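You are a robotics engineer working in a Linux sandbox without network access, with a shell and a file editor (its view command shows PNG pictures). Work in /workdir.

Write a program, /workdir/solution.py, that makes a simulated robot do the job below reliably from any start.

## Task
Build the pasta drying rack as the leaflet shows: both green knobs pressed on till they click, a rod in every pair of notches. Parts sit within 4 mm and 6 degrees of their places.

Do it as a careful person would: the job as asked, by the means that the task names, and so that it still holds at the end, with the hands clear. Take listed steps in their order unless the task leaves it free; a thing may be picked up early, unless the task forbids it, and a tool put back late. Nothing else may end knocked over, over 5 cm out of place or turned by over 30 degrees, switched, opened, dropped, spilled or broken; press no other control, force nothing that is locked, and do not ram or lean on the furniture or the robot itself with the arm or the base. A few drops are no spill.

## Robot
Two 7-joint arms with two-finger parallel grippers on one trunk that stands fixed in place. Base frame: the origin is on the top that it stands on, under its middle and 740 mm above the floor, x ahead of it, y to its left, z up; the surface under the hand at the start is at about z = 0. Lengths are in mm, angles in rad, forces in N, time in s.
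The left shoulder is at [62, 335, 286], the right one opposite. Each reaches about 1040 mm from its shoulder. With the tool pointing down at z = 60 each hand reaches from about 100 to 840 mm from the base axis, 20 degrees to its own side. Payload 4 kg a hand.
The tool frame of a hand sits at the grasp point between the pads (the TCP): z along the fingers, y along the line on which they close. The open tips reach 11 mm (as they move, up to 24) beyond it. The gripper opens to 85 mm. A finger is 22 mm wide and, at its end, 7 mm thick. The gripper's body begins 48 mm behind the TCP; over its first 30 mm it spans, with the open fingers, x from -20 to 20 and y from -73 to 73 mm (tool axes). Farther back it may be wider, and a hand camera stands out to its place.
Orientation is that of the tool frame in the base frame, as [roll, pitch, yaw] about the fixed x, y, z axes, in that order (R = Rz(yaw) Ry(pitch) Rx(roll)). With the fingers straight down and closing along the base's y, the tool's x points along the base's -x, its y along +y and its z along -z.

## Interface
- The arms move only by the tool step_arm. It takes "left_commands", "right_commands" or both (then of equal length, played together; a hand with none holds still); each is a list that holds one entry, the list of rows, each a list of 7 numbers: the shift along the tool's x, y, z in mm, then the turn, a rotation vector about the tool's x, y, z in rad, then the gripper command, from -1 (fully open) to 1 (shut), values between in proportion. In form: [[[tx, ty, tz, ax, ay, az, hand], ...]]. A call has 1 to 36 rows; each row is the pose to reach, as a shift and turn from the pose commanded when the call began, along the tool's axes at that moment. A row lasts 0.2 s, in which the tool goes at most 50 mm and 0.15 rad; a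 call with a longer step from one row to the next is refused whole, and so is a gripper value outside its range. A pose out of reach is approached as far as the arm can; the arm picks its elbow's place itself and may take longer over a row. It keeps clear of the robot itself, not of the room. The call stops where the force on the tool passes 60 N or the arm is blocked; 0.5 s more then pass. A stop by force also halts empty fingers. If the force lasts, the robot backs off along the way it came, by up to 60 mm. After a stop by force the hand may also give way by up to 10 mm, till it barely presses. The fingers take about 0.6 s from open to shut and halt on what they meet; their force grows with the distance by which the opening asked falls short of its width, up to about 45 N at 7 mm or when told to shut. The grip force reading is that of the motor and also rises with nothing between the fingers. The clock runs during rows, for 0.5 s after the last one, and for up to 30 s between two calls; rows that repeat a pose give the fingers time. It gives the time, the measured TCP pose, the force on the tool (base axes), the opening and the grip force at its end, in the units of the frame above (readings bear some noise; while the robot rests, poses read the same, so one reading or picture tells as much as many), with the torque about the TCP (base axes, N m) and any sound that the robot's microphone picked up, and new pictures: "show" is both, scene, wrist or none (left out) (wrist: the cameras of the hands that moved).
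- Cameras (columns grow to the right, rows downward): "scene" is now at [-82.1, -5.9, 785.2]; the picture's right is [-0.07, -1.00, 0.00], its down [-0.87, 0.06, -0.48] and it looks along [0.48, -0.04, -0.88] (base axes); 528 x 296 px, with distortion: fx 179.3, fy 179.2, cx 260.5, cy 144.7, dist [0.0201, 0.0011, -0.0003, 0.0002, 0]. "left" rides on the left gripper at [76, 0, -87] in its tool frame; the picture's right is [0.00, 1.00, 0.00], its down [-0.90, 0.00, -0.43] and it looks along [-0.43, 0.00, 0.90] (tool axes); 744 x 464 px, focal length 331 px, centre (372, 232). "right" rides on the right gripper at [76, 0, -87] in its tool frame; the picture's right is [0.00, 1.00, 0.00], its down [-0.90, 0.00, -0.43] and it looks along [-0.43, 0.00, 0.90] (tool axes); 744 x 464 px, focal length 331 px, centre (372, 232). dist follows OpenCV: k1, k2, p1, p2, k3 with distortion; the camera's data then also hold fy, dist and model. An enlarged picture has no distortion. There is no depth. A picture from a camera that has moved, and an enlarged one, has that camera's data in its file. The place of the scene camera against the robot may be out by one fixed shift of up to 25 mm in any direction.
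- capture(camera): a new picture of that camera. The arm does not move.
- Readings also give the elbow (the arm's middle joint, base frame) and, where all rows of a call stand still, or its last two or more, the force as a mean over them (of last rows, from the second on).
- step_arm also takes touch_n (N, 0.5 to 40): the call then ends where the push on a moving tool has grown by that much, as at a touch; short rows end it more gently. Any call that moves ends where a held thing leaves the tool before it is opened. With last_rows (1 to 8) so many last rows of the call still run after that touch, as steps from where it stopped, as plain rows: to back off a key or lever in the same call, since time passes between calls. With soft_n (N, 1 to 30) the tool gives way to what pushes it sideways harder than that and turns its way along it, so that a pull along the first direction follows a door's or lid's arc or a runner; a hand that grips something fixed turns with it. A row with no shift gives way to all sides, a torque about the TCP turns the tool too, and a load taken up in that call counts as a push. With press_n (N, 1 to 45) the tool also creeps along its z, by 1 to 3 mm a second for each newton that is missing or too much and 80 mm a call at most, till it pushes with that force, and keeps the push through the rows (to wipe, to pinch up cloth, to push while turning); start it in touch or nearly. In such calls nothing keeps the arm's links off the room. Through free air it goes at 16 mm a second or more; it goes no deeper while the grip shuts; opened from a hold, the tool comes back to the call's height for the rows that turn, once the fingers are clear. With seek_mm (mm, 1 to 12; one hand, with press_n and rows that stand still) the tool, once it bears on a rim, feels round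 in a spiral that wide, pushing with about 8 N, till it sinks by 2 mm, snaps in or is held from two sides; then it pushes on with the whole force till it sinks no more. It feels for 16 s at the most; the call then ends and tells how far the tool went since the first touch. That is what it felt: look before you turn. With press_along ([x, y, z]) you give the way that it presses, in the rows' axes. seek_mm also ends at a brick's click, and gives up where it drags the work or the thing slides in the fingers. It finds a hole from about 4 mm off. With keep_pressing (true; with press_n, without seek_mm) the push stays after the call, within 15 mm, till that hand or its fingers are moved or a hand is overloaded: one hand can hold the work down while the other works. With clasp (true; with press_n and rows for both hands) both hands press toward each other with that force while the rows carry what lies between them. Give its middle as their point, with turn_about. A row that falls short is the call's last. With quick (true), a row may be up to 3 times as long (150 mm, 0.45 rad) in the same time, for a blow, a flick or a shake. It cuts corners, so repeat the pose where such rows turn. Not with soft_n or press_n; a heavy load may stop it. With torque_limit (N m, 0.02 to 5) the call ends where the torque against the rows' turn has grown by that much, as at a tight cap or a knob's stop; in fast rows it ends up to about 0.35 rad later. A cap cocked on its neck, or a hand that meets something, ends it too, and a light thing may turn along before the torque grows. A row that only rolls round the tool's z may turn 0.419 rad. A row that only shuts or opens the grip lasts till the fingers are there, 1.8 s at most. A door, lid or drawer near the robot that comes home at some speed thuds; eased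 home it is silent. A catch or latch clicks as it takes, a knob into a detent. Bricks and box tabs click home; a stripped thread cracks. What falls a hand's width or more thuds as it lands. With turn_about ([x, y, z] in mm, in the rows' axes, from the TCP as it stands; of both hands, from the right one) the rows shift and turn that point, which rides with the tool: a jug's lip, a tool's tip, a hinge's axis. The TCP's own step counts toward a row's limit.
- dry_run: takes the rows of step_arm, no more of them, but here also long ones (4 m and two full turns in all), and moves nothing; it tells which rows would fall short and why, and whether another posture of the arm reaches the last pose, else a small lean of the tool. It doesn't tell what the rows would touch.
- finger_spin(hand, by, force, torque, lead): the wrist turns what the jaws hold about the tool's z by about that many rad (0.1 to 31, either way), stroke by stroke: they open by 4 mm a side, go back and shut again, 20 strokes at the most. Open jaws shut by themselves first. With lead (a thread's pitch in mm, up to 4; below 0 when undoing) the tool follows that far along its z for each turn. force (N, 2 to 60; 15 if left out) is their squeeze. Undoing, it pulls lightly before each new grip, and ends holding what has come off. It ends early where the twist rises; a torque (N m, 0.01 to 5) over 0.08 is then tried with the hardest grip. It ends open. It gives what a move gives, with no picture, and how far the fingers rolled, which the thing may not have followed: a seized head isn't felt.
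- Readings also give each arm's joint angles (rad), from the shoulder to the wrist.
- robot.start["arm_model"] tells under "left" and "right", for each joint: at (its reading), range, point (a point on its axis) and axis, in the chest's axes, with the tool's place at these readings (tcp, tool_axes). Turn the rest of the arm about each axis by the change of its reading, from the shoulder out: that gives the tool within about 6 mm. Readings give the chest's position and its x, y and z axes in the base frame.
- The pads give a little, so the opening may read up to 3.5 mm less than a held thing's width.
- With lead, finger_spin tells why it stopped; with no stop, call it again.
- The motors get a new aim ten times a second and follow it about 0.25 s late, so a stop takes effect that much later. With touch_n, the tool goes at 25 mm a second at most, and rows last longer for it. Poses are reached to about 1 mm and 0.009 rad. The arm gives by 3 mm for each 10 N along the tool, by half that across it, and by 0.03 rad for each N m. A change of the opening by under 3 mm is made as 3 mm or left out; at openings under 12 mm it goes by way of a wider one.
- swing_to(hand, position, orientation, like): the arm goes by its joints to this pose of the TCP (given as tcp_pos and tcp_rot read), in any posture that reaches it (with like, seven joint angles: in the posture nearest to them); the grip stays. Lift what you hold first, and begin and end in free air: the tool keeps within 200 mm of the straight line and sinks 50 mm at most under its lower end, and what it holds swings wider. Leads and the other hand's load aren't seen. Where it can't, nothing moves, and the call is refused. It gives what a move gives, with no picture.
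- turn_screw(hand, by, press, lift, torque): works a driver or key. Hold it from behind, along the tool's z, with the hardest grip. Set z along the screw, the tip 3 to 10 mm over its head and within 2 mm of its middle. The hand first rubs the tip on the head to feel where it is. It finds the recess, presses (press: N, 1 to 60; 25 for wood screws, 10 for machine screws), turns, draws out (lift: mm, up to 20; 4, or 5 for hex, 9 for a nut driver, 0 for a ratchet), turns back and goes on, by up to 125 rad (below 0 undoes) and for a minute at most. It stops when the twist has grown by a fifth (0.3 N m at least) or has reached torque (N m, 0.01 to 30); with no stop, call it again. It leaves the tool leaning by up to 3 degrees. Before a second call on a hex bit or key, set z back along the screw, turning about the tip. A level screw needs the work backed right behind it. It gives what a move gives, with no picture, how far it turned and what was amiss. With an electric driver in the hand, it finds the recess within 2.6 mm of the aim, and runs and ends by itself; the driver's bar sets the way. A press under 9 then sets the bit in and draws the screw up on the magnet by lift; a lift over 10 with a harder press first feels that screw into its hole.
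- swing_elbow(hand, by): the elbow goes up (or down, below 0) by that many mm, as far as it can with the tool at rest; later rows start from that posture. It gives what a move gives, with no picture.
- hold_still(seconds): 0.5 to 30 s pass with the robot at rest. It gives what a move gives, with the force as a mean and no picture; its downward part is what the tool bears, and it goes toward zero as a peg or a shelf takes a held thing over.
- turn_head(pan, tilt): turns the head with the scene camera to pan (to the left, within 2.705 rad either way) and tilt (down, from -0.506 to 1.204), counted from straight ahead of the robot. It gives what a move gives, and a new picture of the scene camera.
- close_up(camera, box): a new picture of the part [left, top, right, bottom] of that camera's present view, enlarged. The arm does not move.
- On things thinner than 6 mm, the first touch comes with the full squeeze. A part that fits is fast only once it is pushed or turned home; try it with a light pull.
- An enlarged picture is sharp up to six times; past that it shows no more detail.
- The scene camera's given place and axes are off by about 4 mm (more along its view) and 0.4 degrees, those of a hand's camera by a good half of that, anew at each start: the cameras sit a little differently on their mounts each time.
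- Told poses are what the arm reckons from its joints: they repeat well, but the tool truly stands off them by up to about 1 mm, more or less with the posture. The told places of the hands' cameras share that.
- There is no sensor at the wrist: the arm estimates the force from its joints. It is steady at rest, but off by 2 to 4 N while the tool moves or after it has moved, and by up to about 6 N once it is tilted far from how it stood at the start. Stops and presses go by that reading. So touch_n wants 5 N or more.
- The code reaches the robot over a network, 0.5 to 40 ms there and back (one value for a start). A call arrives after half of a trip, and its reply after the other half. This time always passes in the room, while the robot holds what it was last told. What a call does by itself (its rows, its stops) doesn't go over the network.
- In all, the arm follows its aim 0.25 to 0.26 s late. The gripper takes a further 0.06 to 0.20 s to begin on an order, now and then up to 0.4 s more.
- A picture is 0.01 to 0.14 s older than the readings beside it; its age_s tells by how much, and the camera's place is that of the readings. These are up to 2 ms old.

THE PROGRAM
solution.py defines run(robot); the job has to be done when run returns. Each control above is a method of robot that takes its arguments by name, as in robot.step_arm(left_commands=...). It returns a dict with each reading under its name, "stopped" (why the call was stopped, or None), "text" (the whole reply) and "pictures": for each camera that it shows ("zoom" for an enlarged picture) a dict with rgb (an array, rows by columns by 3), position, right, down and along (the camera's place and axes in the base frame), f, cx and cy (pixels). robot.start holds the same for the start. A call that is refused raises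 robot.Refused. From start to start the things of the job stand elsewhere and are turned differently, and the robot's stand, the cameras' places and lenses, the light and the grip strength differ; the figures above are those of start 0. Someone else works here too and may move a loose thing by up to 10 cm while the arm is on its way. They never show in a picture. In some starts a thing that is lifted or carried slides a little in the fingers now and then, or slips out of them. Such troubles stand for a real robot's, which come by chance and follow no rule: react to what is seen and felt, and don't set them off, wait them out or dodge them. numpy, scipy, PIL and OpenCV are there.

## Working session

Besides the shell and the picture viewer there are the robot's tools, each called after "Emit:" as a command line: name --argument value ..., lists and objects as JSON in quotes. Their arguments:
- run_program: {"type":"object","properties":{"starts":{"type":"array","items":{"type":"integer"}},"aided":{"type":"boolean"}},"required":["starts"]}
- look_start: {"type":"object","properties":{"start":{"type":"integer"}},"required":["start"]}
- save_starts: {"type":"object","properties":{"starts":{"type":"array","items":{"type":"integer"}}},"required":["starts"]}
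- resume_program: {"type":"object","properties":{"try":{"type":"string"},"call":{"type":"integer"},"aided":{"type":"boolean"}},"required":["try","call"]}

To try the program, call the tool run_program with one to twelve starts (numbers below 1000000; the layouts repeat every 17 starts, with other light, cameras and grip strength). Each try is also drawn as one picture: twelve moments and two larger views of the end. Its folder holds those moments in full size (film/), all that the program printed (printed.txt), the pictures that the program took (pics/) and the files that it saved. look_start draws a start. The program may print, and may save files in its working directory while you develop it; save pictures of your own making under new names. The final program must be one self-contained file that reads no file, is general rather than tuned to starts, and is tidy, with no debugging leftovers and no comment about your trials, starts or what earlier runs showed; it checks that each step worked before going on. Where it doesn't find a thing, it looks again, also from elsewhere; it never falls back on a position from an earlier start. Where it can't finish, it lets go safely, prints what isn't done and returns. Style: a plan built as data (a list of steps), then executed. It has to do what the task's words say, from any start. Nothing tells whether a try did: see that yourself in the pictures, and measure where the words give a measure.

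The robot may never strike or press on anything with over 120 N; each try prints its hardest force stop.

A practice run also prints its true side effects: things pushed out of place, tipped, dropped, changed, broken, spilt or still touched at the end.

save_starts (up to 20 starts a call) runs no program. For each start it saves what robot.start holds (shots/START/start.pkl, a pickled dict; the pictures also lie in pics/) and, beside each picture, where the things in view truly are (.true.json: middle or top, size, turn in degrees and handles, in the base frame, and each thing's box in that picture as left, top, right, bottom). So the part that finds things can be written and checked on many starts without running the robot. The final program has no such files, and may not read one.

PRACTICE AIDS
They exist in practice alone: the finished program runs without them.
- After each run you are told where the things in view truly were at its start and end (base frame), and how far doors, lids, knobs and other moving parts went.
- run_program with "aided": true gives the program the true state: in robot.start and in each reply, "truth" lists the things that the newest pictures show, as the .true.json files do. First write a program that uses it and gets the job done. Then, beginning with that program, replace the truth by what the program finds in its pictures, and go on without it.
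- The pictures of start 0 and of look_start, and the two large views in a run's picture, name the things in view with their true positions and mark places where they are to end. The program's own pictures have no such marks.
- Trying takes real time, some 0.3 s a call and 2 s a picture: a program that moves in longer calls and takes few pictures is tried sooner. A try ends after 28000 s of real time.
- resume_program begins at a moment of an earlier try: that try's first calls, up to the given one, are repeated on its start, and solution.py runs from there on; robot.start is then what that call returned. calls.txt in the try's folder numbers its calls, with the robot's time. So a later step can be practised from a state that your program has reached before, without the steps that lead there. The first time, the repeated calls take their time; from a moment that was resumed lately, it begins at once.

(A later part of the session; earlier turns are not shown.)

```bash
cd /workdir && cat src/j_builder.py
```

```text
# ----------------------------------------------------------------------------
# Choosing how to take a part and where to put it
# ----------------------------------------------------------------------------

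HOVER = 95.0


def displaced(tool, offset):
    """The tool pose moved level toward its camera's side, aside and up."""
    aside = unit(tool[:3, 1] * [1, 1, 0])
    return shift(*np.dot(offset, [np.cross(Z, aside), aside, Z])) @ tool


def way_in(tool, kind, aside):
    """The tool's path to a grasp: a look from aside, the way in along the fingers, and the lift."""
    inward = [tool @ shift(z=-back) for back in np.linspace(HOVER, 0, 5)]
    return [tool @ shift(0, aside, -HOVER - 10), *inward, shift(z=HANDLING[kind].lift) @ tool]


def lesser_rests(hand):
    """Ways to let go of the held part however it hangs in the fingers, those that let it fall least first."""
    def fall(tool):
        part = Thing(hand.held.kind, tool @ hand.grip)
        return part.middle[2] - min(part.bottom, lowest(carried(tool[None], hand_spheres(hand.width)))[0])

    tools = sorted((TOOL_DOWN @ spin(Y, lean) for lean in np.linspace(-0.9, 0.9, 13)), key=fall)
    return [(pose(turn=(tool @ hand.grip)[:3, :3]), None) for tool in tools]


@dataclass
class Choice:
    """A way to take a thing: the tool's path, the posture at its start, and the rest if it is only to be set down."""
    cost: float
    hand: Hand
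    thing: Thing
    grasp: Grasp
    path: np.ndarray = None
    joints: np.ndarray = None
    rest: tuple = None


def feasible(choices, most=None):
    """The choices that can be carried out (or the first so many of them), the cheapest first."""
    return sorted(itertools.islice((choice for choice in choices if np.isfinite(choice.cost)), most), key=lambda choice: choice.cost)


class Planner(Workshop):
    """Finds grasps and places that the hands can reach without touching anything."""

    def __init__(self, robot):
        super().__init__(robot)
        self.setbacks = 0

    def cheapest(self, cost):
        """The index of the least cost. After setbacks chance has a say, so that the same thing isn't tried again."""
        cost = cost + self.setbacks * self.random.uniform(0, 1, len(cost))
        return int(cost.argmin()), float(cost.min())

    def way_to_take(self, hand, thing, grasp):
        """The best way for this hand to take the thing by this grasp."""
        tools = [thing.pose @ twin @ grasp.tool for twin in HANDLING[thing.kind].symmetries]
        paths = np.array([way_in(tool, thing.kind, aside) for tool in tools for aside in (-50, 50)
                          if tool[2, 2] < -0.5 and abs(tool[2, 1]) < 0.55])
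        if not len(paths):
            return Choice(np.inf, hand, thing, grasp)
        cost, joints = self.rate(hand, paths, grasp.opening, [thing], min(thing.bottom, BOARD_TOP))
        best, least = self.cheapest(cost)
        return Choice(least + grasp.cost, hand, thing, grasp, paths[best], joints[best])

    def way_to_fit(self, hand, step, part, grasp, grip):
        """The best way to bring a part, so gripped, to its seat: cost, the part's turn there, path and first posture."""
        handling, goal = HANDLING[step.kind], step.goal(self.built)
        ways = [(rank, twin, [far, handling.near_look, (0, 0, handling.entry), (0, 0, 0)])
                for rank, far in enumerate(handling.far_looks) for twin in handling.symmetries if twin[2, 2] > 0]
        paths = np.array([[displaced(goal @ twin @ inverse(grip), offset) for offset in offsets] for _, twin, offsets in ways])
        cost, joints = self.rate(hand, paths, grasp.release, [part], 0)
        room = clearance(carried(paths[:, 0] @ grip, part_spheres(part.shape)), self.obstacles(part), self.stands)
        best, least = self.cheapest(np.where(room > 3, cost + 2 * ramp(-room, -20, 0) + [way[0] for way in ways], np.inf))
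        return least, ways[best][1], paths[best], joints[best]

    def free_spots(self, near):
        """Places of bare table, away from everything, the best first."""
        spots = np.array([(x, y, 20.0, 0.0) for x in range(120, 500, 35) for y in range(-630, 631, 35)])
        bare = self.bareness(spots)
        room = clearance(spots[:, None], self.things, self.stands)
        worth = 250 * bare + 3 * np.minimum(room, 110) - 0.25 * np.linalg.norm(spots[:, :2] - near[:2], axis=1)
        worth[(room < 45) | (bare < -0.3)] = -np.inf
        chosen = []
        while len(chosen) < 16 and np.isfinite(worth.max()):
            chosen.append(spots[worth.argmax(), :2])
            worth[np.linalg.norm(spots[:, :2] - chosen[-1], axis=1) < 60] = -np.inf
        return chosen

    def way_to_set_down(self, hand, part, grasp, grip, rest, spots):
        """The best way to set a part, so gripped, down to rest: cost, its pose there and the posture above."""
        turn, next_grasp = rest
        twin = min(HANDLING[part.kind].symmetries, key=lambda twin: np.round((turn @ twin @ inverse(grip))[2, 2], 4))
        tool = turn @ twin @ inverse(grip)
        if tool[2, 2] > -0.55 or abs(tool[2, 1]) > 0.25 or not spots:
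            return np.inf, None, None
        places = np.array([Rest(part.kind, turn).placed(*spot, 0, k * np.pi / 6) for spot in spots for k in range(12)])
        raised = max(1.5 - lowest(carried(places[:1] @ twin @ inverse(grip), hand_spheres(grasp.width)))[0], 0)
        tools = shift(z=raised) @ places @ twin @ inverse(grip)
        cost, joints = self.rate(hand, np.stack([shift(z=60) @ tools, tools, tools @ shift(z=-60)], axis=1), grasp.release, [part], -5)
        if next_grasp:
            onward = np.array([way_in(place @ next_grasp.tool, part.kind, 0) for place in places])
            cost += np.min([self.rate(taker, onward, next_grasp.opening, [part], -5)[0] for taker in self.hands], axis=0)
            cost += raised / 4 if raised < 14 else np.inf
        spheres = carried(places, part_spheres(part.shape))
        cost += 3 * (1 - self.bareness(spheres).min(axis=1)) + np.linspace(0, 2, len(cost))
        best, least = self.cheapest(np.where(clearance(spheres, self.obstacles(part), self.stands) > 35, cost, np.inf))
        return least, shift(z=raised) @ places[best] @ twin, joints[best]

    def takes(self, things, grasps):
        return feasible(self.way_to_take(*way) for way in itertools.product(self.hands, things, grasps))

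    def choices(self, step, things):
        """Ways to take one of the things to its seat or, if there is none, to a better place on the table."""
        handling = HANDLING[step.kind]
        fitting = {(hand, grasp): self.way_to_fit(hand, step, things[0], grasp, inverse(grasp.tool))[0]
                   for hand in self.hands for grasp in handling.grasps}
        if not np.isfinite(min(fitting.values())):
            return []
        choices = feasible(replace(take, cost=take.cost + fitting[take.hand, take.grasp]) for take in self.takes(things, handling.grasps))
        takes = [] if choices else self.takes(things, handling.grasps + handling.shifts)
        spots = self.free_spots(takes[0].thing.middle) if takes else []
        for rest in handling.rests:
            costs = (self.way_to_set_down(take.hand, take.thing, take.grasp, inverse(take.grasp.tool), rest, spots)[0] for take in takes)
            choices = choices or feasible((replace(take, cost=take.cost + cost, rest=rest) for take, cost in zip(takes, costs)), 4)
        return choices

    def choose(self, step, things):
        """The best way to take one of the things. Those that lie on the rack come first, as they may be in the way."""
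        on_rack = [thing for thing in things if clearance(carried(thing.pose[None], part_spheres(thing.shape)), self.built.values()) < 3]
        for group in filter(None, (on_rack, things)):
            for choice in self.choices(step, group):
                DEBUG('choice', choice)
                return choice
        raise Trouble(f"no {step.kind} is seen that can be taken to its seat")


# ----------------------------------------------------------------------------
# Picking up, turning over and putting in place
# ----------------------------------------------------------------------------

NUDGES = [(0, 0), (0, 0), (0, 0), (1, 0), (-1, 0), (0, 1), (0, -1)]
MATE_SLACK = {"base": [3, 3, 0.4, 0.001, 0.001, 0.02], "post": [0.7, 0.7, 0.7, 0.02, 0.02, 0.03],
              "arm": [3, 3, 0.7, 0.015, 0.02, 0.04]}


class Builder(Planner):
    """Carries out steps of the plan."""

    def __init__(self, robot):
        super().__init__(robot)
        self.clicked = set()

    def is_done(self, step):
        if step.name not in self.built:
            self.clicked.discard(step.name)
        return step.name in (self.clicked if step.clicks else self.built)

    def examine(self, choice):
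        """Looks at a thing from the two places above it and corrects its pose."""
        hand, thing, views = choice.hand, choice.thing, []
        self.park(self.other(hand))
        hand.opening = choice.grasp.opening
        for k in (0, 1):
            self.travel(hand, choice.path[k], None if k else choice.joints, list(choice.path[k + 1:]))
            views += self.look(hand, *([] if thing.is_long else [thing.middle]), margin=30)
        starts = [(1.0, thing)]
        for rest in (rest for rest in RESTS if rest.kind == thing.kind):
            turned = (Thing(thing.kind, rest.placed(*thing.middle[:2], thing.bottom, thing.heading + h)) for h in rest.headings)
            starts += [(rest.odds, start) for start in turned if start.is_lying == thing.is_lying]
        results, others = [], self.around(thing)
        for odds, start in starts:
            result = fit_resting(start, views, others, span=18)
            results.append((odds * result.evidence, result))
            if result.good and result.support > 0.93:
                break
        result = max(results, key=lambda item: item[0])[1]
        if thing.is_long and result.support < 0.9:
            tilted = strongest(fit_leaning(Thing(thing.kind, start), views, others, 5) for start in (thing.pose, result.pose))
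            result = tilted if tilted.support > result.support + 0.08 else result
        DEBUG('fit', 'examine ' + thing.kind, result, thing, views, others)
        if not result.good or (thing.kind == "rod" and is_notched(Thing("rod", result.pose), views, others)):
            self.doubted.append(thing)
            raise Trouble(f"the {thing.kind} isn't where it was")
        thing.pose = result.pose

    def approach(self, step, things):
        """Chooses one of the things and brings a hand over it."""
        for _ in range(3):
            choice = self.choose(step, things)
            self.examine(choice)
            again = self.way_to_take(choice.hand, choice.thing, choice.grasp)
            if np.isfinite(again.cost):
                self.travel(choice.hand, again.path[1], again.joints, list(again.path[2:]))
                return replace(again, rest=choice.rest)
        raise Trouble(f"the {step.kind} can't be reached")

    def seize(self, choice):
        """Goes down to the thing, shuts the fingers on it and sees how it sits in them."""
        hand, part, tool = choice.hand, choice.thing, choice.path[-2]
        hand.move(tool @ shift(z=-42), speed=25)
        if hand.go(tool, touch_n=9):
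            if gap(hand.pose, tool)[0] > 5:
                raise Trouble("the fingers met something")
            hand.go(shift(z=1.5) @ hand.aim)
        hand.set_opening(0)
        hand.held, hand.grasp, self.has_lifted = part, choice.grasp, True
        hand.grip = shift(*(inverse(hand.pose) @ tool)[:3, 3] * [1, 0, 1]) @ inverse(choice.grasp.tool)
        try:
            if not -4 < hand.width - choice.grasp.width < 3:
                raise Trouble(f"the {part.kind} wasn't caught")
            self.measure_grip(hand, self.look(hand, *([] if part.is_long else [part.middle])))
        except Trouble:
            self.let_go(hand)
            raise

    def check_hold(self, hand):
        """Raises if the part has left the fingers."""
        if hand.held and hand.width < 4:
            self.things.remove(hand.held)
            hand.held = None
            raise Trouble("the part has slipped out")

    def measure_grip(self, hand, views):
        """Corrects where the part sits in the fingers: it may have slid or swivelled between the pads."""
        self.check_hold(hand)
        part, tool = hand.held, views[0].tool
        part.pose, pads = tool @ hand.grip, tool @ shift(z=12)
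        roll = 0.004 if part.is_long else 0.03
        swivels = [spin(Y, angle) for angle in (0, -0.13, 0.13, -0.28, 0.28, -0.45, 0.45, -0.65, 0.65)]
        swivels += [] if part.is_long else [spin(X, -0.15), spin(X, 0.15)]
        fits = [fit_sliding(part, views, [3, 0.7, 3, roll, 0.04, 0.006], 5, frame=pads, span=12)]
        for drop, swivel in itertools.product((0, 12), swivels):
            if strongest(fits).good and strongest(fits).support > 0.88:
                break
            start = Thing(part.kind, shift(z=-drop) @ pads @ swivel @ inverse(pads) @ part.pose)
            fits.append(fit_sliding(start, views, [6, 0.7, 6, roll, 0.08, 0.006], 9, frame=pads, span=60))
        result = strongest(fits)
        DEBUG('fit', f'held {part.kind} ({len(fits)})', result, part, views, [], tool)
        if not result.good:
            raise Trouble(f"the {part.kind} isn't seen in the fingers")
        part.pose, hand.grip = result.pose, inverse(tool) @ result.pose
        for view in views:
            view.load = [Thing(part.kind, part.pose)]

    def measure_mates(self, step, views):
        for mate in (self.built[name] for name in step.mates):
            result = fit(mate.shape, mate.pose, views, MATE_SLACK[mate.kind], 6, self.around(mate), mate.pose)
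            DEBUG('fit', 'mate ' + mate.kind, result, mate, views, self.around(mate))
            if result.good:
                mate.pose = result.pose
            elif result.length > 20:
                raise Trouble(f"the {mate.kind} isn't where it was")

    def sight(self, hand, step):
        """Brings the part over its seat, seeing both on the way. Returns its pose in the seat, or None if it has slid."""
        handling, grip, views = HANDLING[step.kind], hand.grip, []
        cost, twin, path, joints = self.way_to_fit(hand, step, hand.held, hand.grasp, grip)
        if not np.isfinite(cost):
            raise Trouble("the seat can't be reached with this grip")
        for k in (0, 1):
            spot = path[k] @ grip @ inverse(hand.grip)
            self.travel(hand, spot, None if k else joints, list(path[k + 1:]))
            mouth = min(step.mouths(self.built), key=lambda point: np.linalg.norm(point - apply(spot, (60, 0, 40))))
            seen = self.look(hand, [mouth, mouth - 10 * Z], apply(hand.pose @ hand.grip, handling.marks), margin=18)
            self.measure_grip(hand, seen)
            views += seen
            distance, angle = gap(grip, hand.grip)
            if distance > 10 or angle > 0.1:
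                return None
        self.measure_mates(step, views)
        return step.goal(self.built) @ twin

    def align(self, hand, place):
        """Brings the held part to a pose, correcting the tool's position till the readings agree."""
        hand.move(place @ inverse(hand.grip), speed=20, rest=1)
        for _ in range(3):
            error = (place - hand.pose @ hand.grip)[:2, 3]
            if np.abs(error).max() < 0.55:
                break
            hand.move(shift(*error) @ hand.aim, rest=1)

    def insert(self, hand, step):
        """Lowers the held part onto its mates, looking and trying again till it is home."""
        handling = HANDLING[step.kind]
        for nudge in NUDGES:
            seat = self.sight(hand, step)
            if seat is None:
                continue
            seat = shift(*np.multiply(nudge, 0.8 * handling.play)) @ seat
            hand.move(shift(z=handling.near_look[2]) @ seat @ inverse(hand.grip), speed=25)
            self.align(hand, shift(z=handling.entry + 4) @ seat)
            above = hand.aim
            hand.go(shift(z=(handling.drop or -3) - handling.entry - 4) @ above, touch_n=handling.push)
            self.check_hold(hand)
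            short = (hand.pose @ hand.grip - seat)[2, 3]
            DEBUG('insert', step, hand, seat, short)
            if short < handling.drop + min(handling.entry / 2, 6):
                return
            hand.move(shift(z=8) @ above, speed=12)
        raise Trouble(f"the {step.kind} doesn't go in")

    def press_home(self, hand, step):
        """Presses down, harder each time, till a click is heard."""
        for force in (18, 24, 32):
            if not hand.clicked:
                hand.press(force)
        if hand.clicked:
            self.clicked.add(step.name)

    def let_go(self, hand):
        """Opens the fingers and draws them back along themselves."""
        if hand.held:
            hand.held.pose, hand.held = hand.pose @ hand.grip, None
        hand.set_opening(hand.grasp.release)
        hand.move(hand.aim @ shift(z=-60), speed=15)

    def set_down(self, hand, rests):
        """Sets the held part down on the bare table, in the first of these ways that can be reached."""
        part, spots = hand.held, self.free_spots(hand.pose[:3, 3])
        self.park(self.other(hand))
        for rest in rests:
            cost, place, joints = self.way_to_set_down(hand, part, hand.grasp, hand.grip, rest, spots)
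            if np.isfinite(cost):
                break
        else:
            raise Trouble("there is no place to set the part down")
        self.travel(hand, shift(z=60) @ place @ inverse(hand.grip), joints, [place @ inverse(hand.grip)])
        with suppress(Trouble):
            self.measure_grip(hand, self.look(hand, apply(hand.pose @ hand.grip, HANDLING[part.kind].marks), margin=18))
        DEBUG('setdown', hand, place)
        if hand.held is None:
            raise Trouble("the part has slipped out")
        hand.go(shift(z=30) @ place @ inverse(hand.grip), speed=20)
        hand.go(shift(z=-34) @ hand.aim, touch_n=6)
        self.check_hold(hand)
        self.let_go(hand)
        part.pose = shift(z=-Thing(part.kind, place).bottom) @ place

    def put_away(self, hand):
        """Frees a hand of what it holds, in the best way that is left."""
        if hand.held:
            self.set_down(hand, HANDLING[hand.held.kind].rests + lesser_rests(hand))

    def confirm(self, hand, step, part):
        """Looks whether the part that was let go sits in its place; if it is off, it counts as loose."""
        hand.go(hand.aim @ shift(z=-25))
        self.built.pop(step.name, None)
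        views = self.look(hand, *([] if part.is_long else [part.middle]), margin=20)
        if not self.inspect(step, part, views, self.around(part), 0.65):
            raise Trouble(f"{step.name} isn't seen in its place")

    def carry_out(self, step):
        """One go at a step. It may only leave a part lying better for the next go."""
        for hand in self.hands:
            self.put_away(hand)
        in_place = self.built.get(step.name)
        choice = self.approach(step, [in_place] if in_place else self.loose(step.kind))
        hand, part = choice.hand, choice.thing
        self.seize(choice)
        hand.clicked = False
        if not in_place:
            hand.move(choice.path[-1] @ inverse(choice.path[-2]) @ hand.aim, speed=14)
            if choice.rest:
                self.set_down(hand, [choice.rest])
                return
            self.insert(hand, step)
        if step.clicks:
            self.press_home(hand, step)
        self.let_go(hand)
        self.confirm(hand, step, part)

    def withdraw(self, hand):
        """Lifts what a hand holds, or draws its empty fingers back, unless that leaves it less room."""
        target = shift(z=60) @ hand.aim if hand.held else hand.aim @ shift(z=-60)
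        joints = hand.can_reach([target])
        if hand.pose[2, 3] < 360 and joints is not None:
            before, after = self.room(hand, np.array([hand.joints, joints]))
            if after > min(before, TRAVEL_MARGIN):
                hand.go(target, touch_n=15)

    def back_off(self):
        """After a setback: takes the hands away from whatever they are at, and sets down what they hold."""
        for hand in self.hands:
            hand.wait()
            hand.aim = hand.pose
            with suppress(Trouble):
                self.check_hold(hand)
            with suppress(Trouble):
                self.withdraw(hand)
                self.put_away(hand)

    def leave(self):
        """Ends with the hands empty and clear. A part for which no place is found is lowered till it rests on something."""
        self.back_off()
        for hand in self.hands:
            with suppress(Trouble):
                if hand.held:
                    hand.go(shift(z=-hand.pose[2, 3]) @ hand.aim, touch_n=6)
                    self.let_go(hand)
                self.park(hand)
```

```bash
cd /workdir && cat dev/nominal.py; echo ------; cat dev/sim.py; echo ------; cat dev/sim2.py; echo -----; cat dev/mc.sh; echo ----; cat dev/debug.py; echo ----; cat dev/drops.py
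```

```text
_a=__import__('sys').argv; __name__='x'
exec(open('/workdir/dev/sim.py').read())
_cp=cheapest_path; R=[0]; ROUNDS=[]
def cheapest_path(c,f): R[0]+=1; return _cp(c,f)
_route=Arms.route
def route(self,hand,goal):
    R[0]=0; er=self.room(hand,np.array([hand.joints,goal]))
    try: return _route(self,hand,goal)
    finally:
        if R[0]>1 or er.min()<0: ROUNDS.append((self.stepname,hand.name[0],R[0],er.round().tolist()))
Arms.route=route
for seed in range(int(_a[1]),int(_a[2])):
    n=seed%17; r=np.random.default_rng(seed); b=sim_for(n); b.random=r; t0=time.time(); ROUNDS.clear(); errs=[]
    if seed>=17:
        for th in [t for t in b.things if t.kind in HANDLING]: th.pose=shift(*r.normal(0,[1.5,1.5,1]))@th.pose
    for step in PLAN:
        b.stepname=step.name
        for go in range(6):
            try: b.carry_out(step)
            except Trouble as e:
                errs.append(step.name+': '+str(e)); b.setbacks+=1; b.back_off()
                for h in b.hands:
                    with suppress(Trouble): b.park(h)
            if b.is_done(step): b.setbacks=0; break
        else: errs.append('FAIL '+step.name); break
    print(seed,'layout',n,f'{time.time()-t0:.0f}s',errs,ROUNDS,flush=True)
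------
# kinematic stand-in for the robot: no vision, no contact
exec(open('/workdir/dev/offlib.py').read())
def _set(h,q):
    T=h.arm.forward(q[None])[0][0]; r=h.readings
    r[h.name+'_joint angles']=q.tolist(); r[h.name+'_tcp_pos']=T[:3,3].tolist(); r[h.name+'_tcp_rot']=Rotation.from_matrix(T[:3,:3]).as_euler('xyz').tolist()
def _call(h,control,**a):
    q=h.joints
    if control=='step_arm':
        for row in a[h.name+'_commands'][0]:
            j,ok=h.arm.polish((h.aim@pose(row[:3],row[3:6]))[None],q[None],rounds=5)
            if not ok[0] or min((j[0]-h.arm.low).min(),(h.arm.high-j[0]).min())<0: break
            q=j[0]
        h.readings[h.name+'_width']=max(h.opening,getattr(h,'simw',0) if h.opening==0 else 0)
    if control=='swing_to':
        q=h.arm.polish(pose(a['position'],Rotation.from_euler('xyz',a['orientation']).as_matrix())[None],np.array([a['like']]),rounds=10)[0][0]
    _set(h,q); return {'text':'','stopped':None}
Hand.call=_call
class Sim(Builder):
    def look(self,*a,**k): return []
    def examine(self,choice):
        self.park(self.other(choice.hand)); choice.hand.opening=choice.grasp.opening; choice.hand.simw=choice.grasp.width
        for k in (0,1): self.travel(choice.hand,choice.path[k],None if k else choice.joints,list(choice.path[k+1:]))
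        self.story.append(f'{choice.hand.name[0]}:{choice.grasp.point[0]:.0f},{choice.grasp.point[1]:.0f},{choice.grasp.lean:.2f}')
    def measure_grip(self,hand,views): hand.held.pose=hand.pose@hand.grip
    def measure_mates(self,*a): pass
    def press_home(self,hand,step): self.clicked.add(step.name)
    def confirm(self,hand,step,part): part.pose=step.goal(self.built); self.built[step.name]=part
def sim_for(n):
    o=builder_for(n); o.__class__=Sim; o.story=[]; o.views=[]
    for h in o.hands:
        T=tool_down((130,670*h.side,400),0.6*h.side); _set(h,o.postures(h,T[None,None])[0][0]); h.aim=h.pose; h.opening=24
    return o
import copy
_L={}
def scene(seed,kinds):
    r=np.random.default_rng(seed); n=int(r.integers(17))
    if n not in _L: _L[n]=sim_for(n)
    b=copy.deepcopy(_L[n]); kind=kinds[seed%len(kinds)]
    ks=[i for i,s in enumerate(PLAN) if s.kind==kind]; advance(b,ks[-1]); step=PLAN[ks[-1]]
    th=b.loose(kind)[0]; rests=[x for x in RESTS if x.kind==kind and x.odds>0.5]
    if kind=='post': rests=rests[1:]
    rest=rests[r.integers(len(rests))]; by=b.built['base'].pose[1,3]
    while True:
        th.pose=rest.placed(r.uniform(90,545),by+r.uniform(-330,330),0,r.uniform(-np.pi,np.pi))
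        sp=carried(th.pose[None],part_spheres(th.shape))
        if clearance(sp,b.obstacles(th),b.stands)[0]>-2 and sp[0,:,0].min()>-20 and sp[0,:,0].max()<545: break
    return b,step,th,n,RESTS.index(rest)
def trial(seed,kinds):
    b,step,th,n,ri=scene(seed,kinds); t0=time.time(); start=th.middle.round().astype(int).tolist(); hd=np.degrees(th.heading); errs=0
    for go in range(8):
        try: b.carry_out(step)
        except Trouble as e:
            b.story.append('!'+str(e)); b.setbacks+=1; errs+=1; b.back_off()
            for h in b.hands:
                with suppress(Trouble): b.park(h)
            if errs>=3 or 'can be taken' in str(e): break
        if b.is_done(step): break
    print('OK  ' if b.is_done(step) else 'FAIL',seed,step.kind,'rest',ri,'layout',n,start,f'{hd:.0f} {time.time()-t0:.0f}s',' '.join(b.story),flush=True)
def lean_scene(seed,kinds):
    """a long part with its foot on the table, leaning on the rack"""
    r=np.random.default_rng(seed); n=int(r.integers(17))
    if n not in _L: _L[n]=sim_for(n)
    b=copy.deepcopy(_L[n]); kind=kinds[seed%len(kinds)]
    ks=[i for i,s in enumerate(PLAN) if s.kind==kind]; k=ks[r.integers(len(ks))]; advance(b,k); step=PLAN[k]
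    th=b.loose(kind)[0]; rests=[x for x in RESTS if x.kind==kind and x.size[0]>100]; rest=rests[r.integers(len(rests))]
    base=b.built['base']; L=rest.size[0]
    while True:
        foot=np.r_[base.pose[:2,3]+r.uniform(-260,260,2),rest.size[2]/2]; hd=r.uniform(-np.pi,np.pi)
        if not 60<foot[0]<545: continue
        def at(el):
            ax=np.array([np.cos(hd)*np.cos(el),np.sin(hd)*np.cos(el),np.sin(el)])
            return frame_along(foot+ax*L/2,ax)@rest.placed(0,0,-rest.size[2]/2,flip)
        flip=rest.headings[r.integers(len(rest.headings))]
        for el in np.arange(1.45,0,-0.02):
            th.pose=at(el); sp=carried(th.pose[None],part_spheres(th.shape))
            if clearance(sp,list(b.built.values()))[0]<-1.5: break
        if 0.08<el<1.35 and clearance(sp,[o for o in b.obstacles(th) if o not in b.built.values()],b.stands)[0]>0: break
    if len(b.loose(kind))>1:
        for o in b.loose(kind)[1:]: b.things.remove(o)
    return b,step,th,n,f'{RESTS.index(rest)} el {np.degrees(el):.0f}'
if os.environ.get('LEAN'): scene=lean_scene
if __name__=='__main__':
    kinds=sys.argv[1].split(',')
    for seed in (range(int(sys.argv[2]),int(sys.argv[3])) if sys.argv[2]!='s' else map(int,sys.argv[3:])): trial(seed,kinds)
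------
_a=__import__('sys').argv; _n=__name__; __name__='x'
exec(open('/workdir/dev/sim.py').read())
import traceback
_route=Arms.route
def route(self,hand,goal):
    try: return _route(self,hand,goal)
    except Trouble:
        ends=np.array([hand.joints,goal]); print('  NO WAY',hand.name,[f.name for f in traceback.extract_stack()][-5:-1],'held',hand.held is not None)
        for T,q in zip(hand.arm.forward(ends)[0],ends): print('    ',show(T),q.round(2))
        room_parts(self,hand,ends); raise
Arms.route=route
for seed in map(int,_a[2:]): trial(seed,_a[1].split(','))
-----
#!/bin/bash
# mc.sh kinds from to
export OMP_NUM_THREADS=1 OPENBLAS_NUM_THREADS=1; m=$((($2+$3)/2))
timeout 560 python3 /workdir/dev/sim.py $1 $2 $m > /tmp/s1.out 2>&1 &
timeout 560 python3 /workdir/dev/sim.py $1 $m $3 > /tmp/s2.out 2>&1; wait
cat /tmp/s1.out /tmp/s2.out | awk '{print $1,$3}' | sort | uniq -c; grep -h "FAIL\|!\|Error" /tmp/s1.out /tmp/s2.out | cut -c1-220
----
import pickle,time,traceback
np.set_printoptions(precision=2,suppress=True,linewidth=220)
_S={'t':0,'n':0,'log':open('log.txt','w'),'trouble':[],'b':None}
def _log(*a): print(f"[{_S['t']:6.1f}]",*a,file=_S['log'],flush=True)
def _show(T): return f'{np.round(T[:3,3],1)} rpy{np.round(np.degrees(Rotation.from_matrix(T[:3,:3]).as_euler("xyz")),1)}'
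def _fit(f): return 'NONE' if f.pose is None else f'{_show(f.pose)} sup {f.support:.2f} fill {f.fill:.2f} found {f.found:.0f} miss {f.missed:.0f} len {f.length:.0f}'
def _overlay(view,thing,others):
    im=np.clip(view.image[:,:,::-1],0,255).astype('u1').copy()
    for tr in trace(view,thing.shape,thing.pose,others):
        for p,o in zip(tr.pixels,tr.outline): cv2.circle(im,(int(p[0]*16),int(p[1]*16)),16,(0,255,0) if o else (255,255,0),-1,shift=4)
    return im
def _slim(v):
    d=dict(v.__dict__); d['image']=None; d['gripper']=None; d['source']=(v.source.table,v.source.correction); d['load']=[(t.kind,t.pose) for t in v.load]; return d
def _dump(b):
    hands=[dict(opening=h.opening,held=b.things.index(h.held) if h.held in b.things else None,grip=h.grip,grasp=dict(h.grasp.__dict__) if h.held else None) for h in b.hands]
    pickle.dump(dict(t=_S['t'],hands=hands,things=[(t.kind,t.pose) for t in b.things],built={k:b.things.index(v) for k,v in b.built.items() if v in b.things},cams=[(h.camera.table,h.camera.correction) for h in b.hands],readings={k:v for k,v in b.hands[0].readings.items() if k!='pictures'}),open(f'state_{int(_S["t"]):04d}.pkl','wb'))
def DEBUG(tag,*a):
    if tag=='reply':
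        h,r=a; _S['t']=r['time']
        extra=[l[:260] for l in r['text'].split('\n') if l and not l.startswith(('left_','right_','time','chest','head','left joints','right joints','stops so far'))]
        if extra: _log('   reply',h.name,_show(h.pose),'w',h.width,'F',h.force,extra)
    elif tag=='view': a[0].width=a[1]
    elif tag=='fit':
        name,f=a[:2]; s=''
        if len(a)>2:
            th,views,others=a[2:5]; _S['n']+=1; n=_S['n']
            s=f'#{n} moved {_show(inverse(th.pose)@f.pose)} spread {f.spread[:3] if f.spread is not None else None}'
            if len(a)>5: s+=' grip '+_show(inverse(a[5])@f.pose)
            ims=[_overlay(v,Thing(th.kind,f.pose),others) for v in views[:6]] or [np.zeros((8,8,3),'u1')]
            if len(ims)>1:
                ims=[cv2.resize(i,(744,464)) for i in ims]; ims+=[ims[0]*0]*(len(ims)%2); ims=[np.vstack([np.hstack(ims[i:i+2]) for i in range(0,len(ims),2)])]
            cv2.imwrite(f'o{n:03d}.jpg',ims[0],[1,85])
            pickle.dump((name,th.kind,th.pose,f.pose,[_slim(v) for v in views],[(o.kind,o.pose) for o in others]),open(f'o{n:03d}.pkl','wb'))
        _log('  fit',name,_fit(f),s)
    elif tag=='sight': _log('  sight',a[0].kind,_fit(a[1]),f'merit {a[2]:.2f}')
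    elif tag=='things': _log('things',[(t.kind,t.middle.round().astype(int).tolist()) for t in a[0].things],'missing',a[0].missing(),'built',list(a[0].built))
    elif tag=='cameras':
        b=a[0].built['base']; _log('cameras',[np.r_[h.camera.correction[:3,3],turn_of(h.camera.correction)*1000].round(1).tolist() for h in a[0].hands],_show(b.pose),[round(judge(b.shape,b.pose,[v],a[0].around(b)).support,2) for v in a[1][len(a[0].views):]])
    elif tag=='route':
        if len(a[1])>2: _log('   route',a[0].name,a[0].arm.forward(a[1])[0][:,:3,3].round().tolist())
    elif tag=='choice':
        c=a[0]; _log(f'  choice {c.hand.name} cost {c.cost:.1f} thing {c.thing.middle.round()} grasp {c.grasp.point} lean {c.grasp.lean} tool {_show(c.path[-2])} setdown {c.rest is not None} q {c.joints}')
    elif tag=='insert':
        step,h,seat,short=a; _log(f'  insert {step.name} short {short:.1f} rel {_show(inverse(seat)@h.pose@h.grip)} F {h.force}')
    elif tag=='setdown': _log('  setdown',_show(a[1]))
    elif tag=='step':
        _log('STEP',a[0].name,f'cpu {time.process_time():.0f}'); _dump(a[1])
    elif tag=='trouble':
        _log('TROUBLE',repr(a[0]),[f'{f.name}:{f.lineno}' for f in traceback.extract_tb(a[0].__traceback__)][1:]); _S['trouble'].append(a[0]); _dump(a[1])
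        if len(_S['trouble'])>=_CUT[0] or _S['t']>_CUT[1]: raise _Cut
    else: _log(tag,*a)
class _Cut(Exception): pass
_CUT=[7,1700]
_run=run
def run(robot):
    try: _run(robot)
    except _Cut: print('cut off')
    except Exception: _log(traceback.format_exc()); raise
    _log('END cpu',time.process_time())
----


# practice only: opens the fingers on purpose while carrying
_D={'plan':None,'t0':None,'step':None}
_seize=Builder.seize; _carry=Builder.carry_out; _play=Hand.play; _insert=Builder.insert
def _carry_out(self,step):
    if _D['plan'] is None:
        seed=int(abs(sum(self.hands[0].readings['arm_model']['left']['at'])+sum(self.hands[1].readings['arm_model']['right']['at']))*1e4+self.hands[0].camera.table.sum()*1e5); r=np.random.default_rng(seed)
        names=[s.name for s in PLAN]
        _D['plan']={names[i]:r.uniform(0.5,_DROP[1]) for i in r.choice(_DROP[2],_DROP[0],replace=False)}
        _log('DROP plan',_D['plan'])
    _D['step']=step.name; _D['t0']=None
    try: return _carry(self,step)
    finally: _D['t0']=None
def _insert2(self,hand,step):
    _D['t0']=_D['plan'].get(step.name)
    try: return _insert(self,hand,step)
    finally: _D['t0']=None
def _play2(self,rows,aim,**options):
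    if self.held and _D['t0'] is not None and not options:
        if len(rows)*0.2>_D['t0']:
            k=int(_D['t0']/0.2); _D['t0']=None; del _D['plan'][_D['step']]
            rows=[list(r) for r in rows[:k+3]]; rows+=[list(rows[-1]) for _ in range(k+3-len(rows))]
            for r in rows[k:]: r[6]=1-2*(self.width+8)/85
            _play(self,rows,None); self.aim=self.pose; _log('DROPPED',_D['step'],_show(self.pose))
            _play(self,[self.row(self.aim)]*4,self.aim)
            return 'left the tool'
        _D['t0']-=len(rows)*0.2
    return _play(self,rows,aim,**options)
Builder.carry_out=_carry_out; Builder.insert=_insert2; Hand.play=_play2
_DROP=[3,4.5,list(range(13))]
_CUT[:]=[12,2600]
```

```bash
cd /workdir && cat src/a_geometry.py src/b_shapes.py src/c_kinematics.py
```

```text
import itertools
from contextlib import suppress
from dataclasses import dataclass, field, replace

import cv2
import numpy as np
from scipy.ndimage import map_coordinates
from scipy.sparse.csgraph import dijkstra
from scipy.spatial import ConvexHull
from scipy.spatial.distance import cdist
from scipy.spatial.transform import Rotation

# ----------------------------------------------------------------------------
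# Poses (4 x 4 matrices; mm and rad)
# ----------------------------------------------------------------------------

HANDS = ("left", "right")
X, Y, Z = np.eye(3)


def pose(position=(0, 0, 0), turn=(0, 0, 0)):
    """A pose from a position and a rotation vector or rotation matrix."""
    out = np.eye(4)
    turn = np.asarray(turn, float)
    out[:3, :3] = turn if turn.ndim == 2 else cv2.Rodrigues(turn)[0]
    out[:3, 3] = position
    return out


def shift(x=0.0, y=0.0, z=0.0):
    return pose((x, y, z))


def spin(axis, angle):
    return pose(turn=axis * angle)


def inverse(a):
    return pose(-a[:3, :3].T @ a[:3, 3], a[:3, :3].T)


def apply(a, points):
    return np.asarray(points, float) @ a[:3, :3].T + a[:3, 3]


def turn_of(a):
    return Rotation.from_matrix(a[:3, :3]).as_rotvec()


def yaw_of(a):
    return float(np.arctan2(a[1, 0], a[0, 0]))


def gap(a, b):
    """The distance and the angle between two poses."""
    d = inverse(a) @ b
    return float(np.linalg.norm(d[:3, 3])), float(np.linalg.norm(turn_of(d)))


def blend(a, b, share):
    d = inverse(a) @ b
    return a @ pose(d[:3, 3] * share, turn_of(d) * share)


def unit(v):
    v = np.asarray(v, float)
    return v / np.maximum(np.linalg.norm(v, axis=-1, keepdims=True), 1e-9)


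def wrap(angle):
    return (angle + np.pi) % (2 * np.pi) - np.pi


def frame_along(origin, axis):
    """A frame with its x along the axis and its y level."""
    return shift(*origin) @ spin(Z, np.arctan2(axis[1], axis[0])) @ spin(Y, -np.arctan2(axis[2], np.hypot(*axis[:2])))


TOOL_DOWN = pose(turn=np.diag([-1.0, 1.0, -1.0]))


def tool_down(position, heading, lean=0.0):
    """The tool pointing down, its camera toward the heading, the fingers leaning toward the camera's side."""
    return shift(*position) @ spin(Z, heading + np.pi) @ TOOL_DOWN @ spin(Y, lean)


class Trouble(Exception):
    """Something did not go as planned."""
# ----------------------------------------------------------------------------
# The kit: sizes of the parts and their shapes
# ----------------------------------------------------------------------------

SLAB_TOP, SOCKET_TOP, POST_SPAN = 22.0, 52.0, 105.0
SHOULDER, TENON_TOP, PIN_TOP = 200.0, 225.5, 249.3
ARM_HEIGHT, NOTCH_FLOOR, BAR_HEIGHT, KNOB_HEIGHT = 26.0, 16.0, 12.0, 26.0
NOTCHES = (-110.0, -75.0, -40.0, 40.0, 75.0, 110.0)
ROD_RADIUS, BOARD_TOP = 6.0, 8.0
KNOB_TILT = 1.42  # of a knob that lies on its side


def corners_of(low, high):
    return np.array(list(itertools.product(*zip(low, high))), float)


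def box_distance(points, low, high):
    x, y, z = (np.abs(points - (low + high) / 2) - (high - low) / 2).T
    outside = np.sqrt(np.maximum(x, 0) ** 2 + np.maximum(y, 0) ** 2 + np.maximum(z, 0) ** 2)
    return outside + np.minimum(np.maximum(np.maximum(x, y), z), 0)


class Shape:
    """A thing in its own frame: convex pieces, and the sharp edges by which it is recognised."""

    def __init__(self, colour=None):
        self.colour = colour
        self.hulls = []
        self.planes = []
        self.boxes = np.zeros((0, 2, 3))
        self.edges = np.zeros((0, 2, 3))
        self.rounds = []
        self.parts = [self]

    def joined(self, other):
        """A shape of two materials."""
        both = Shape()
        both.parts, both.boxes = [self, other], np.r_[self.boxes, other.boxes]
        both.hulls, both.planes = self.hulls + other.hulls, self.planes + other.planes
        return both

    def piece(self, vertices):
        vertices = np.asarray(vertices, float)
        self.hulls.append(vertices)
        self.planes.append(np.unique(np.round(ConvexHull(vertices).equations, 4), axis=0))
        self.boxes = np.r_[self.boxes, [[vertices.min(axis=0), vertices.max(axis=0)]]]
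        return self

    def loop(self, points):
        points = np.asarray(points, float)
        self.edges = np.r_[self.edges, np.stack([points, np.roll(points, -1, axis=0)], axis=1)]
        return self

    def line(self, start, end):
        self.edges = np.r_[self.edges, [[start, end]]]
        return self

    def block(self, low, high, edges=True):
        corners = corners_of(low, high)
        for i, j in itertools.combinations(range(8), 2):
            if edges and i ^ j in (1, 2, 4):
                self.line(corners[i], corners[j])
        return self.piece(corners)

    def square(self, x, z, side, y=0.0):
        return self.loop([(x + a * side / 2, y + b * side / 2, z) for a, b in ((1, 1), (-1, 1), (-1, -1), (1, -1))])

    def circle(self, x, z, radius):
        return self.loop(self._rings([(radius, z)], 16) + [x, 0, 0])

    def lathe(self, profile, frame=np.eye(4)):
        """A convex piece turned about the frame's z, from (radius, height) pairs."""
        self.rounds.append(apply(frame, self._rings(profile, 48)))
        return self.piece(apply(frame, self._rings(profile, 20)))

    def slab(self, low, high, radius):
        """A block with rounded edges, of whose outline only the upper edges count: its sides lie in shadow."""
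        bulge = radius * unit([v for v in itertools.product((-1, -0.41, 0, 0.41, 1), repeat=3) if np.abs(v).max() == 1])
        surface = (corners_of(np.add(low, radius), np.subtract(high, radius))[:, None] + bulge).reshape(-1, 3)
        self.rounds.append(surface[surface[:, 2] > high[2] - 1.01 * radius])
        self.piece(corners_of(low, high))
        self.planes[-1] = np.array([[*n, 0.15 - (surface @ n).max()] for n in unit(
            [v for v in itertools.product((-1, 0, 1), repeat=3) if any(v)])])
        return self

    @staticmethod
    def _rings(profile, count):
        angles = np.arange(count) * 2 * np.pi / count
        return np.array([(r * np.cos(a), r * np.sin(a), z) for r, z in profile for a in angles])

    @property
    def bounds(self):
        return self.boxes[:, 0].min(axis=0), self.boxes[:, 1].max(axis=0)

    def blocks(self, starts, end, grow=0.0):
        """Whether the segments from the starts to the end pass through the shape, grown by that much."""
        hit = np.zeros(len(starts), bool)
        for planes in self.planes:
            near = starts @ planes[:, :3].T + planes[:, 3] - grow
            far = planes[:, :3] @ end + planes[:, 3] - grow
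            with np.errstate(divide="ignore", invalid="ignore"):
                share = near / (near - far)
            enter = np.where(near > 0, np.where(far < 0, share, 2.0), 0.0).max(axis=1)
            leave = np.where((near <= 0) & (far > 0), share, 1.0).min(axis=1)
            hit |= enter < leave
        return hit

    def distance(self, points):
        """The signed distance from the points to the boxes round the pieces."""
        distance = box_distance(points, *self.bounds)
        near = np.flatnonzero(distance < 90)
        if len(self.boxes) > 1 and len(near):
            distance[near] = np.min([box_distance(points[near], *box) for box in self.boxes], axis=0)
        return distance


def base_shape():
    sockets = Shape("brass")
    for x in (-POST_SPAN, POST_SPAN):
        for side in (-1, 1):
            sockets.block((x + side * 12.7, -16, SLAB_TOP), (x + side * 16, 16, SOCKET_TOP), edges=False)
            sockets.block((x - 16, side * 12.7, SLAB_TOP), (x + 16, side * 16, SOCKET_TOP), edges=False)
            for other in (-1, 1):
                sockets.line((x + side * 16, other * 16, SLAB_TOP), (x + side * 16, other * 16, SOCKET_TOP))
        for z, side in ((SOCKET_TOP, 32.1), (SOCKET_TOP, 25.6), (SLAB_TOP, 32.1)):
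            sockets.square(x, z, side)
    return Shape("marble").slab((-135, -65, 0), (135, 65, SLAB_TOP), 2.5).joined(sockets)


def post_shape():
    wood = Shape("walnut").block((-12, -12, 1.5), (12, 12, SHOULDER)).block((-6, -6, SHOULDER), (6, 6, TENON_TOP - 1.5))
    for half, z, narrow_z in ((12, 1.5, 0), (6, TENON_TOP - 1.5, TENON_TOP)):
        wood.piece(np.r_[corners_of((-half, -half, z), (half, half, z)),
                         corners_of((1.5 - half, 1.5 - half, narrow_z), (half - 1.5, half - 1.5, narrow_z))])
        wood.square(0, narrow_z, 2 * half - 3)
    pin = Shape("brass").lathe([(4, TENON_TOP), (4, PIN_TOP - 0.8), (3.2, PIN_TOP)])
    return wood.joined(pin.circle(0, PIN_TOP - 0.8, 4).circle(0, PIN_TOP, 3.2))


def arm_shape():
    shape = Shape("walnut").block((-128, -11, 0), (128, 11, NOTCH_FLOOR), edges=False)
    profile = [(-128, 0), (-128, ARM_HEIGHT)]
    for x in NOTCHES:
        flank = [(7.9, ARM_HEIGHT), (6.4, ARM_HEIGHT - 2.2), (6.4, NOTCH_FLOOR)]
        profile += [(x - dx, z) for dx, z in flank] + [(x + dx, z) for dx, z in flank[::-1]]
    profile += [(128, ARM_HEIGHT), (128, 0)]
    for y in (-11, 11):
        shape.loop([(x, y, z) for x, z in profile])
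    for x, z in profile:
        if z != ARM_HEIGHT - 2.2:
            shape.line((x, -11, z), (x, 11, z))
    for tooth in [profile[:5]] + [profile[k:k + 6] for k in range(5, 35, 6)] + [profile[-5:]]:
        shape.piece([(x, y, z) for x, z in tooth for y in (-11, 11)])
    return shape.square(0, ARM_HEIGHT, 13.2).square(0, 0, 13.2)


def bar_shape():
    shape = Shape("walnut").block((-120, -11, 0), (120, 11, BAR_HEIGHT))
    for x, z in itertools.product((-POST_SPAN, POST_SPAN), (0, BAR_HEIGHT)):
        shape.circle(x, z, 4.75)
    return shape


def knob_shape():
    head = [(8.5 + 4 * np.cos(a), middle + side * 4 * np.sin(a))
            for middle, side in ((17, -1), (KNOB_HEIGHT - 4, 1)) for a in np.linspace(0, np.pi / 2, 5)]
    return Shape("green").lathe([(8.5, 0), (9, 0.5), (9, 13)]).lathe(head).circle(0, 0, 4.3)


def rod_shape():
    return Shape("beech").lathe([(5, -135), (ROD_RADIUS, -134), (ROD_RADIUS, 134), (5, 135)], spin(Y, np.pi / 2))


def fingertip(width):
    """How far the finger tips reach beyond the TCP at this opening."""
    return 24.0 + 57.15 * (np.sqrt(1 - (width / 114.3 - 0.103) ** 2) - 0.9947)


def gripper_shape(width):
    """The fingers and the palm in the tool frame, as far as they can hide things from the camera."""
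    shape, half, tip = Shape(), width / 2, fingertip(width)
    for side in (-1, 1):
        outlines = [
            (11, [(half, tip), (half + 7, tip), (half + 7, tip - 38), (half, tip - 38)]),
            (8, [(half + 7, tip - 6), (half + 14, tip - 6), (half + 14, tip - 46), (half + 7, tip - 46)]),
            (15, [(half + 8, tip - 40), (half + 32, tip - 43), (73, -72), (45, -85)]),
            (20, [(half, tip - 39), (half + 14, tip - 44), (22, -85), (6, -85)]),
        ]
        for depth, outline in outlines:
            shape.piece([(x, side * y, z) for y, z in outline for x in (-depth, depth)])
    return shape.block((-20, -24, -90), (20, 24, -48), edges=False)


SHAPES = {"base": base_shape(), "post": post_shape(), "arm": arm_shape(), "bar": bar_shape(),
          "knob": knob_shape(), "rod": rod_shape(),
          "leaflet": Shape("marble").block((-210, 0, -2), (210, 305, 0)),
          "holder": Shape().block((-19, -19, 0), (19, 19, 18)),
          "unseen": Shape().block((170, -1000, 0), (1000, 1000, 275)),
          "wall": Shape().block((690, -1500, 0), (1500, 1500, 1500))}


@dataclass(eq=False)
class Thing:
    """A thing and where it is believed to be."""
    kind: str
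    pose: np.ndarray

    @property
    def shape(self):
        return SHAPES[self.kind]

    @property
    def middle(self):
        return apply(self.pose, np.mean(self.shape.bounds, axis=0))

    @property
    def axis(self):
        """The direction of its greatest length."""
        return self.pose[:3, np.ptp(self.shape.bounds, axis=0).argmax()]

    @property
    def is_long(self):
        return np.ptp(self.shape.bounds, axis=0).max() > 100

    @property
    def is_lying(self):
        return self.is_long and abs(self.axis[2]) < 0.7

    @property
    def heading(self):
        return float(np.arctan2(self.axis[1], self.axis[0]))

    @property
    def bottom(self):
        return apply(self.pose, np.concatenate(self.shape.hulls))[:, 2].min()
# ----------------------------------------------------------------------------
# Arm kinematics
# ----------------------------------------------------------------------------

UPPER_ARM, FOREARM, WRIST_TO_TCP = 420.8, 314.4, 309.5


class Kinematics:
    """Forward and inverse kinematics of one arm, for many postures at once."""

    def __init__(self, model, chest):
        self.at = np.array(model["at"], float)
        self.low, self.high = np.array(model["range"], float).T
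        self.points = apply(chest, model["point"])
        self.axes = unit(np.array(model["axis"]) @ chest[:3, :3].T)
        tool_axes = Rotation.from_matrix(np.array(model["tool_axes"]).T).as_matrix()
        self.tool = chest @ pose(model["tcp"], tool_axes)
        self.cross = np.array([np.cross(np.eye(3), axis) for axis in self.axes])
        _, points, axes = self.forward(np.zeros((1, 7)))
        self.shoulder = np.r_[points[0, 0, :2], points[0, 1, 2]]
        self.sign = np.sign(axes[0].sum(axis=1))

    def forward(self, joints):
        """The tool poses and each joint's point and axis."""
        count = len(joints)
        turn, move = np.tile(np.eye(3), (count, 1, 1)), np.zeros((count, 3))
        points, axes = np.empty((count, 7, 3)), np.empty((count, 7, 3))
        for j, cross in enumerate(self.cross):
            points[:, j] = turn @ self.points[j] + move
            axes[:, j] = turn @ self.axes[j]
            angle = (joints[:, j] - self.at[j])[:, None, None]
            turn = turn @ (np.eye(3) + np.sin(angle) * cross + (1 - np.cos(angle)) * (cross @ cross))
            move = points[:, j] - turn @ self.points[j]
        tools = np.tile(np.eye(4), (count, 1, 1))
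        tools[:, :3, :3] = turn @ self.tool[:3, :3]
        tools[:, :3, 3] = turn @ self.tool[:3, 3] + move
        return tools, points, axes

    def polish(self, targets, joints, rounds=6):
        """The nearest postures that reach the targets, and whether they do."""
        joints = np.array(joints, float)
        for index in range(rounds + 1):
            tools, points, axes = self.forward(joints)
            twist = Rotation.from_matrix(targets[:, :3, :3] @ tools[:, :3, :3].transpose(0, 2, 1))
            error = np.c_[(targets[:, :3, 3] - tools[:, :3, 3]) / 300, twist.as_rotvec()]
            if index == rounds:
                return joints, np.linalg.norm(error, axis=1) < 0.003
            jac = np.concatenate([np.cross(axes, tools[:, None, :3, 3] - points) / 300, axes], axis=2)
            step = jac @ np.linalg.solve(jac.transpose(0, 2, 1) @ jac + 3e-4 * np.eye(6), error[..., None])
            joints += np.clip(step[..., 0], -0.35, 0.35)

    def guess(self, targets, swivel):
        """Elbow-up postures of the idealised arm, the elbow swung by swivel about the shoulder-wrist line."""
        reach = targets[:, :3, 3] - WRIST_TO_TCP * targets[:, :3, 2] - self.shoulder
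        length = np.linalg.norm(reach, axis=1, keepdims=True)
        along = reach / length
        up = unit(Z - along * along[:, 2:])
        swivel = np.reshape(swivel, (-1, 1))
        out = np.cos(swivel) * up + np.sin(swivel) * np.cross(along, up)
        cosine = np.clip((UPPER_ARM**2 + length**2 - FOREARM**2) / (2 * UPPER_ARM * length), -1, 0.9999)
        upper = cosine * along + np.sqrt(1 - cosine**2) * out
        fore = unit(reach - UPPER_ARM * upper)
        hinge = unit(np.cross(upper, fore))
        first = Rotation.from_matrix(np.stack([np.cross(hinge, upper), hinge, upper], axis=2))
        second = np.stack([np.cross(hinge, fore), hinge, fore], axis=1)
        last = second @ targets[:, :3, :3] @ np.diag([-1.0, -1.0, 1.0])
        bend = np.arccos(np.clip((upper * fore).sum(axis=1), -1, 1))
        return np.c_[self._ball(first.as_matrix(), True), bend, self._ball(last, False)] * self.sign

    @staticmethod
    def _ball(turn, untwisted_link):
        """z-y-z angles of a shoulder or wrist, on the branch that keeps the arm's links untwisted."""
        angles = np.c_[np.arctan2(turn[:, 1, 2], turn[:, 0, 2]), np.arccos(np.clip(turn[:, 2, 2], -1, 1)),
                       np.arctan2(turn[:, 2, 1], -turn[:, 2, 0])]
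        flip = np.abs(angles[:, 2 if untwisted_link else 0]) > 2.2
        angles[flip] = angles[flip] * [1, -1, 1] + [np.pi, 0, np.pi]
        return wrap(angles)

    def between(self, start, end, distance, angle):
        """Postures on the line between two postures, so many mm and rad of the tool apart at most."""
        tools = self.forward(np.linspace(start, end, 9))[0]
        steps = np.array([gap(a, b) for a, b in zip(tools, tools[1:])]) / [distance, angle]
        return np.linspace(start, end, int(8 * steps.max()) + 2)

    def slack(self, joints):
        """How far each posture is from its nearest joint limit or from the stretched arm."""
        room = np.minimum(joints - self.low, self.high - joints)
        room[:, 3] = np.minimum(room[:, 3] * 1.5, joints[:, 3] - 0.35)
        return room.min(axis=1)

    def solve(self, targets, swivel):
        """Postures for the targets, and their slack (negative where there is none)."""
        joints, reached = self.polish(targets, self.guess(targets, swivel), rounds=4)
        return joints, np.where(reached, self.slack(joints), -1.0)
```

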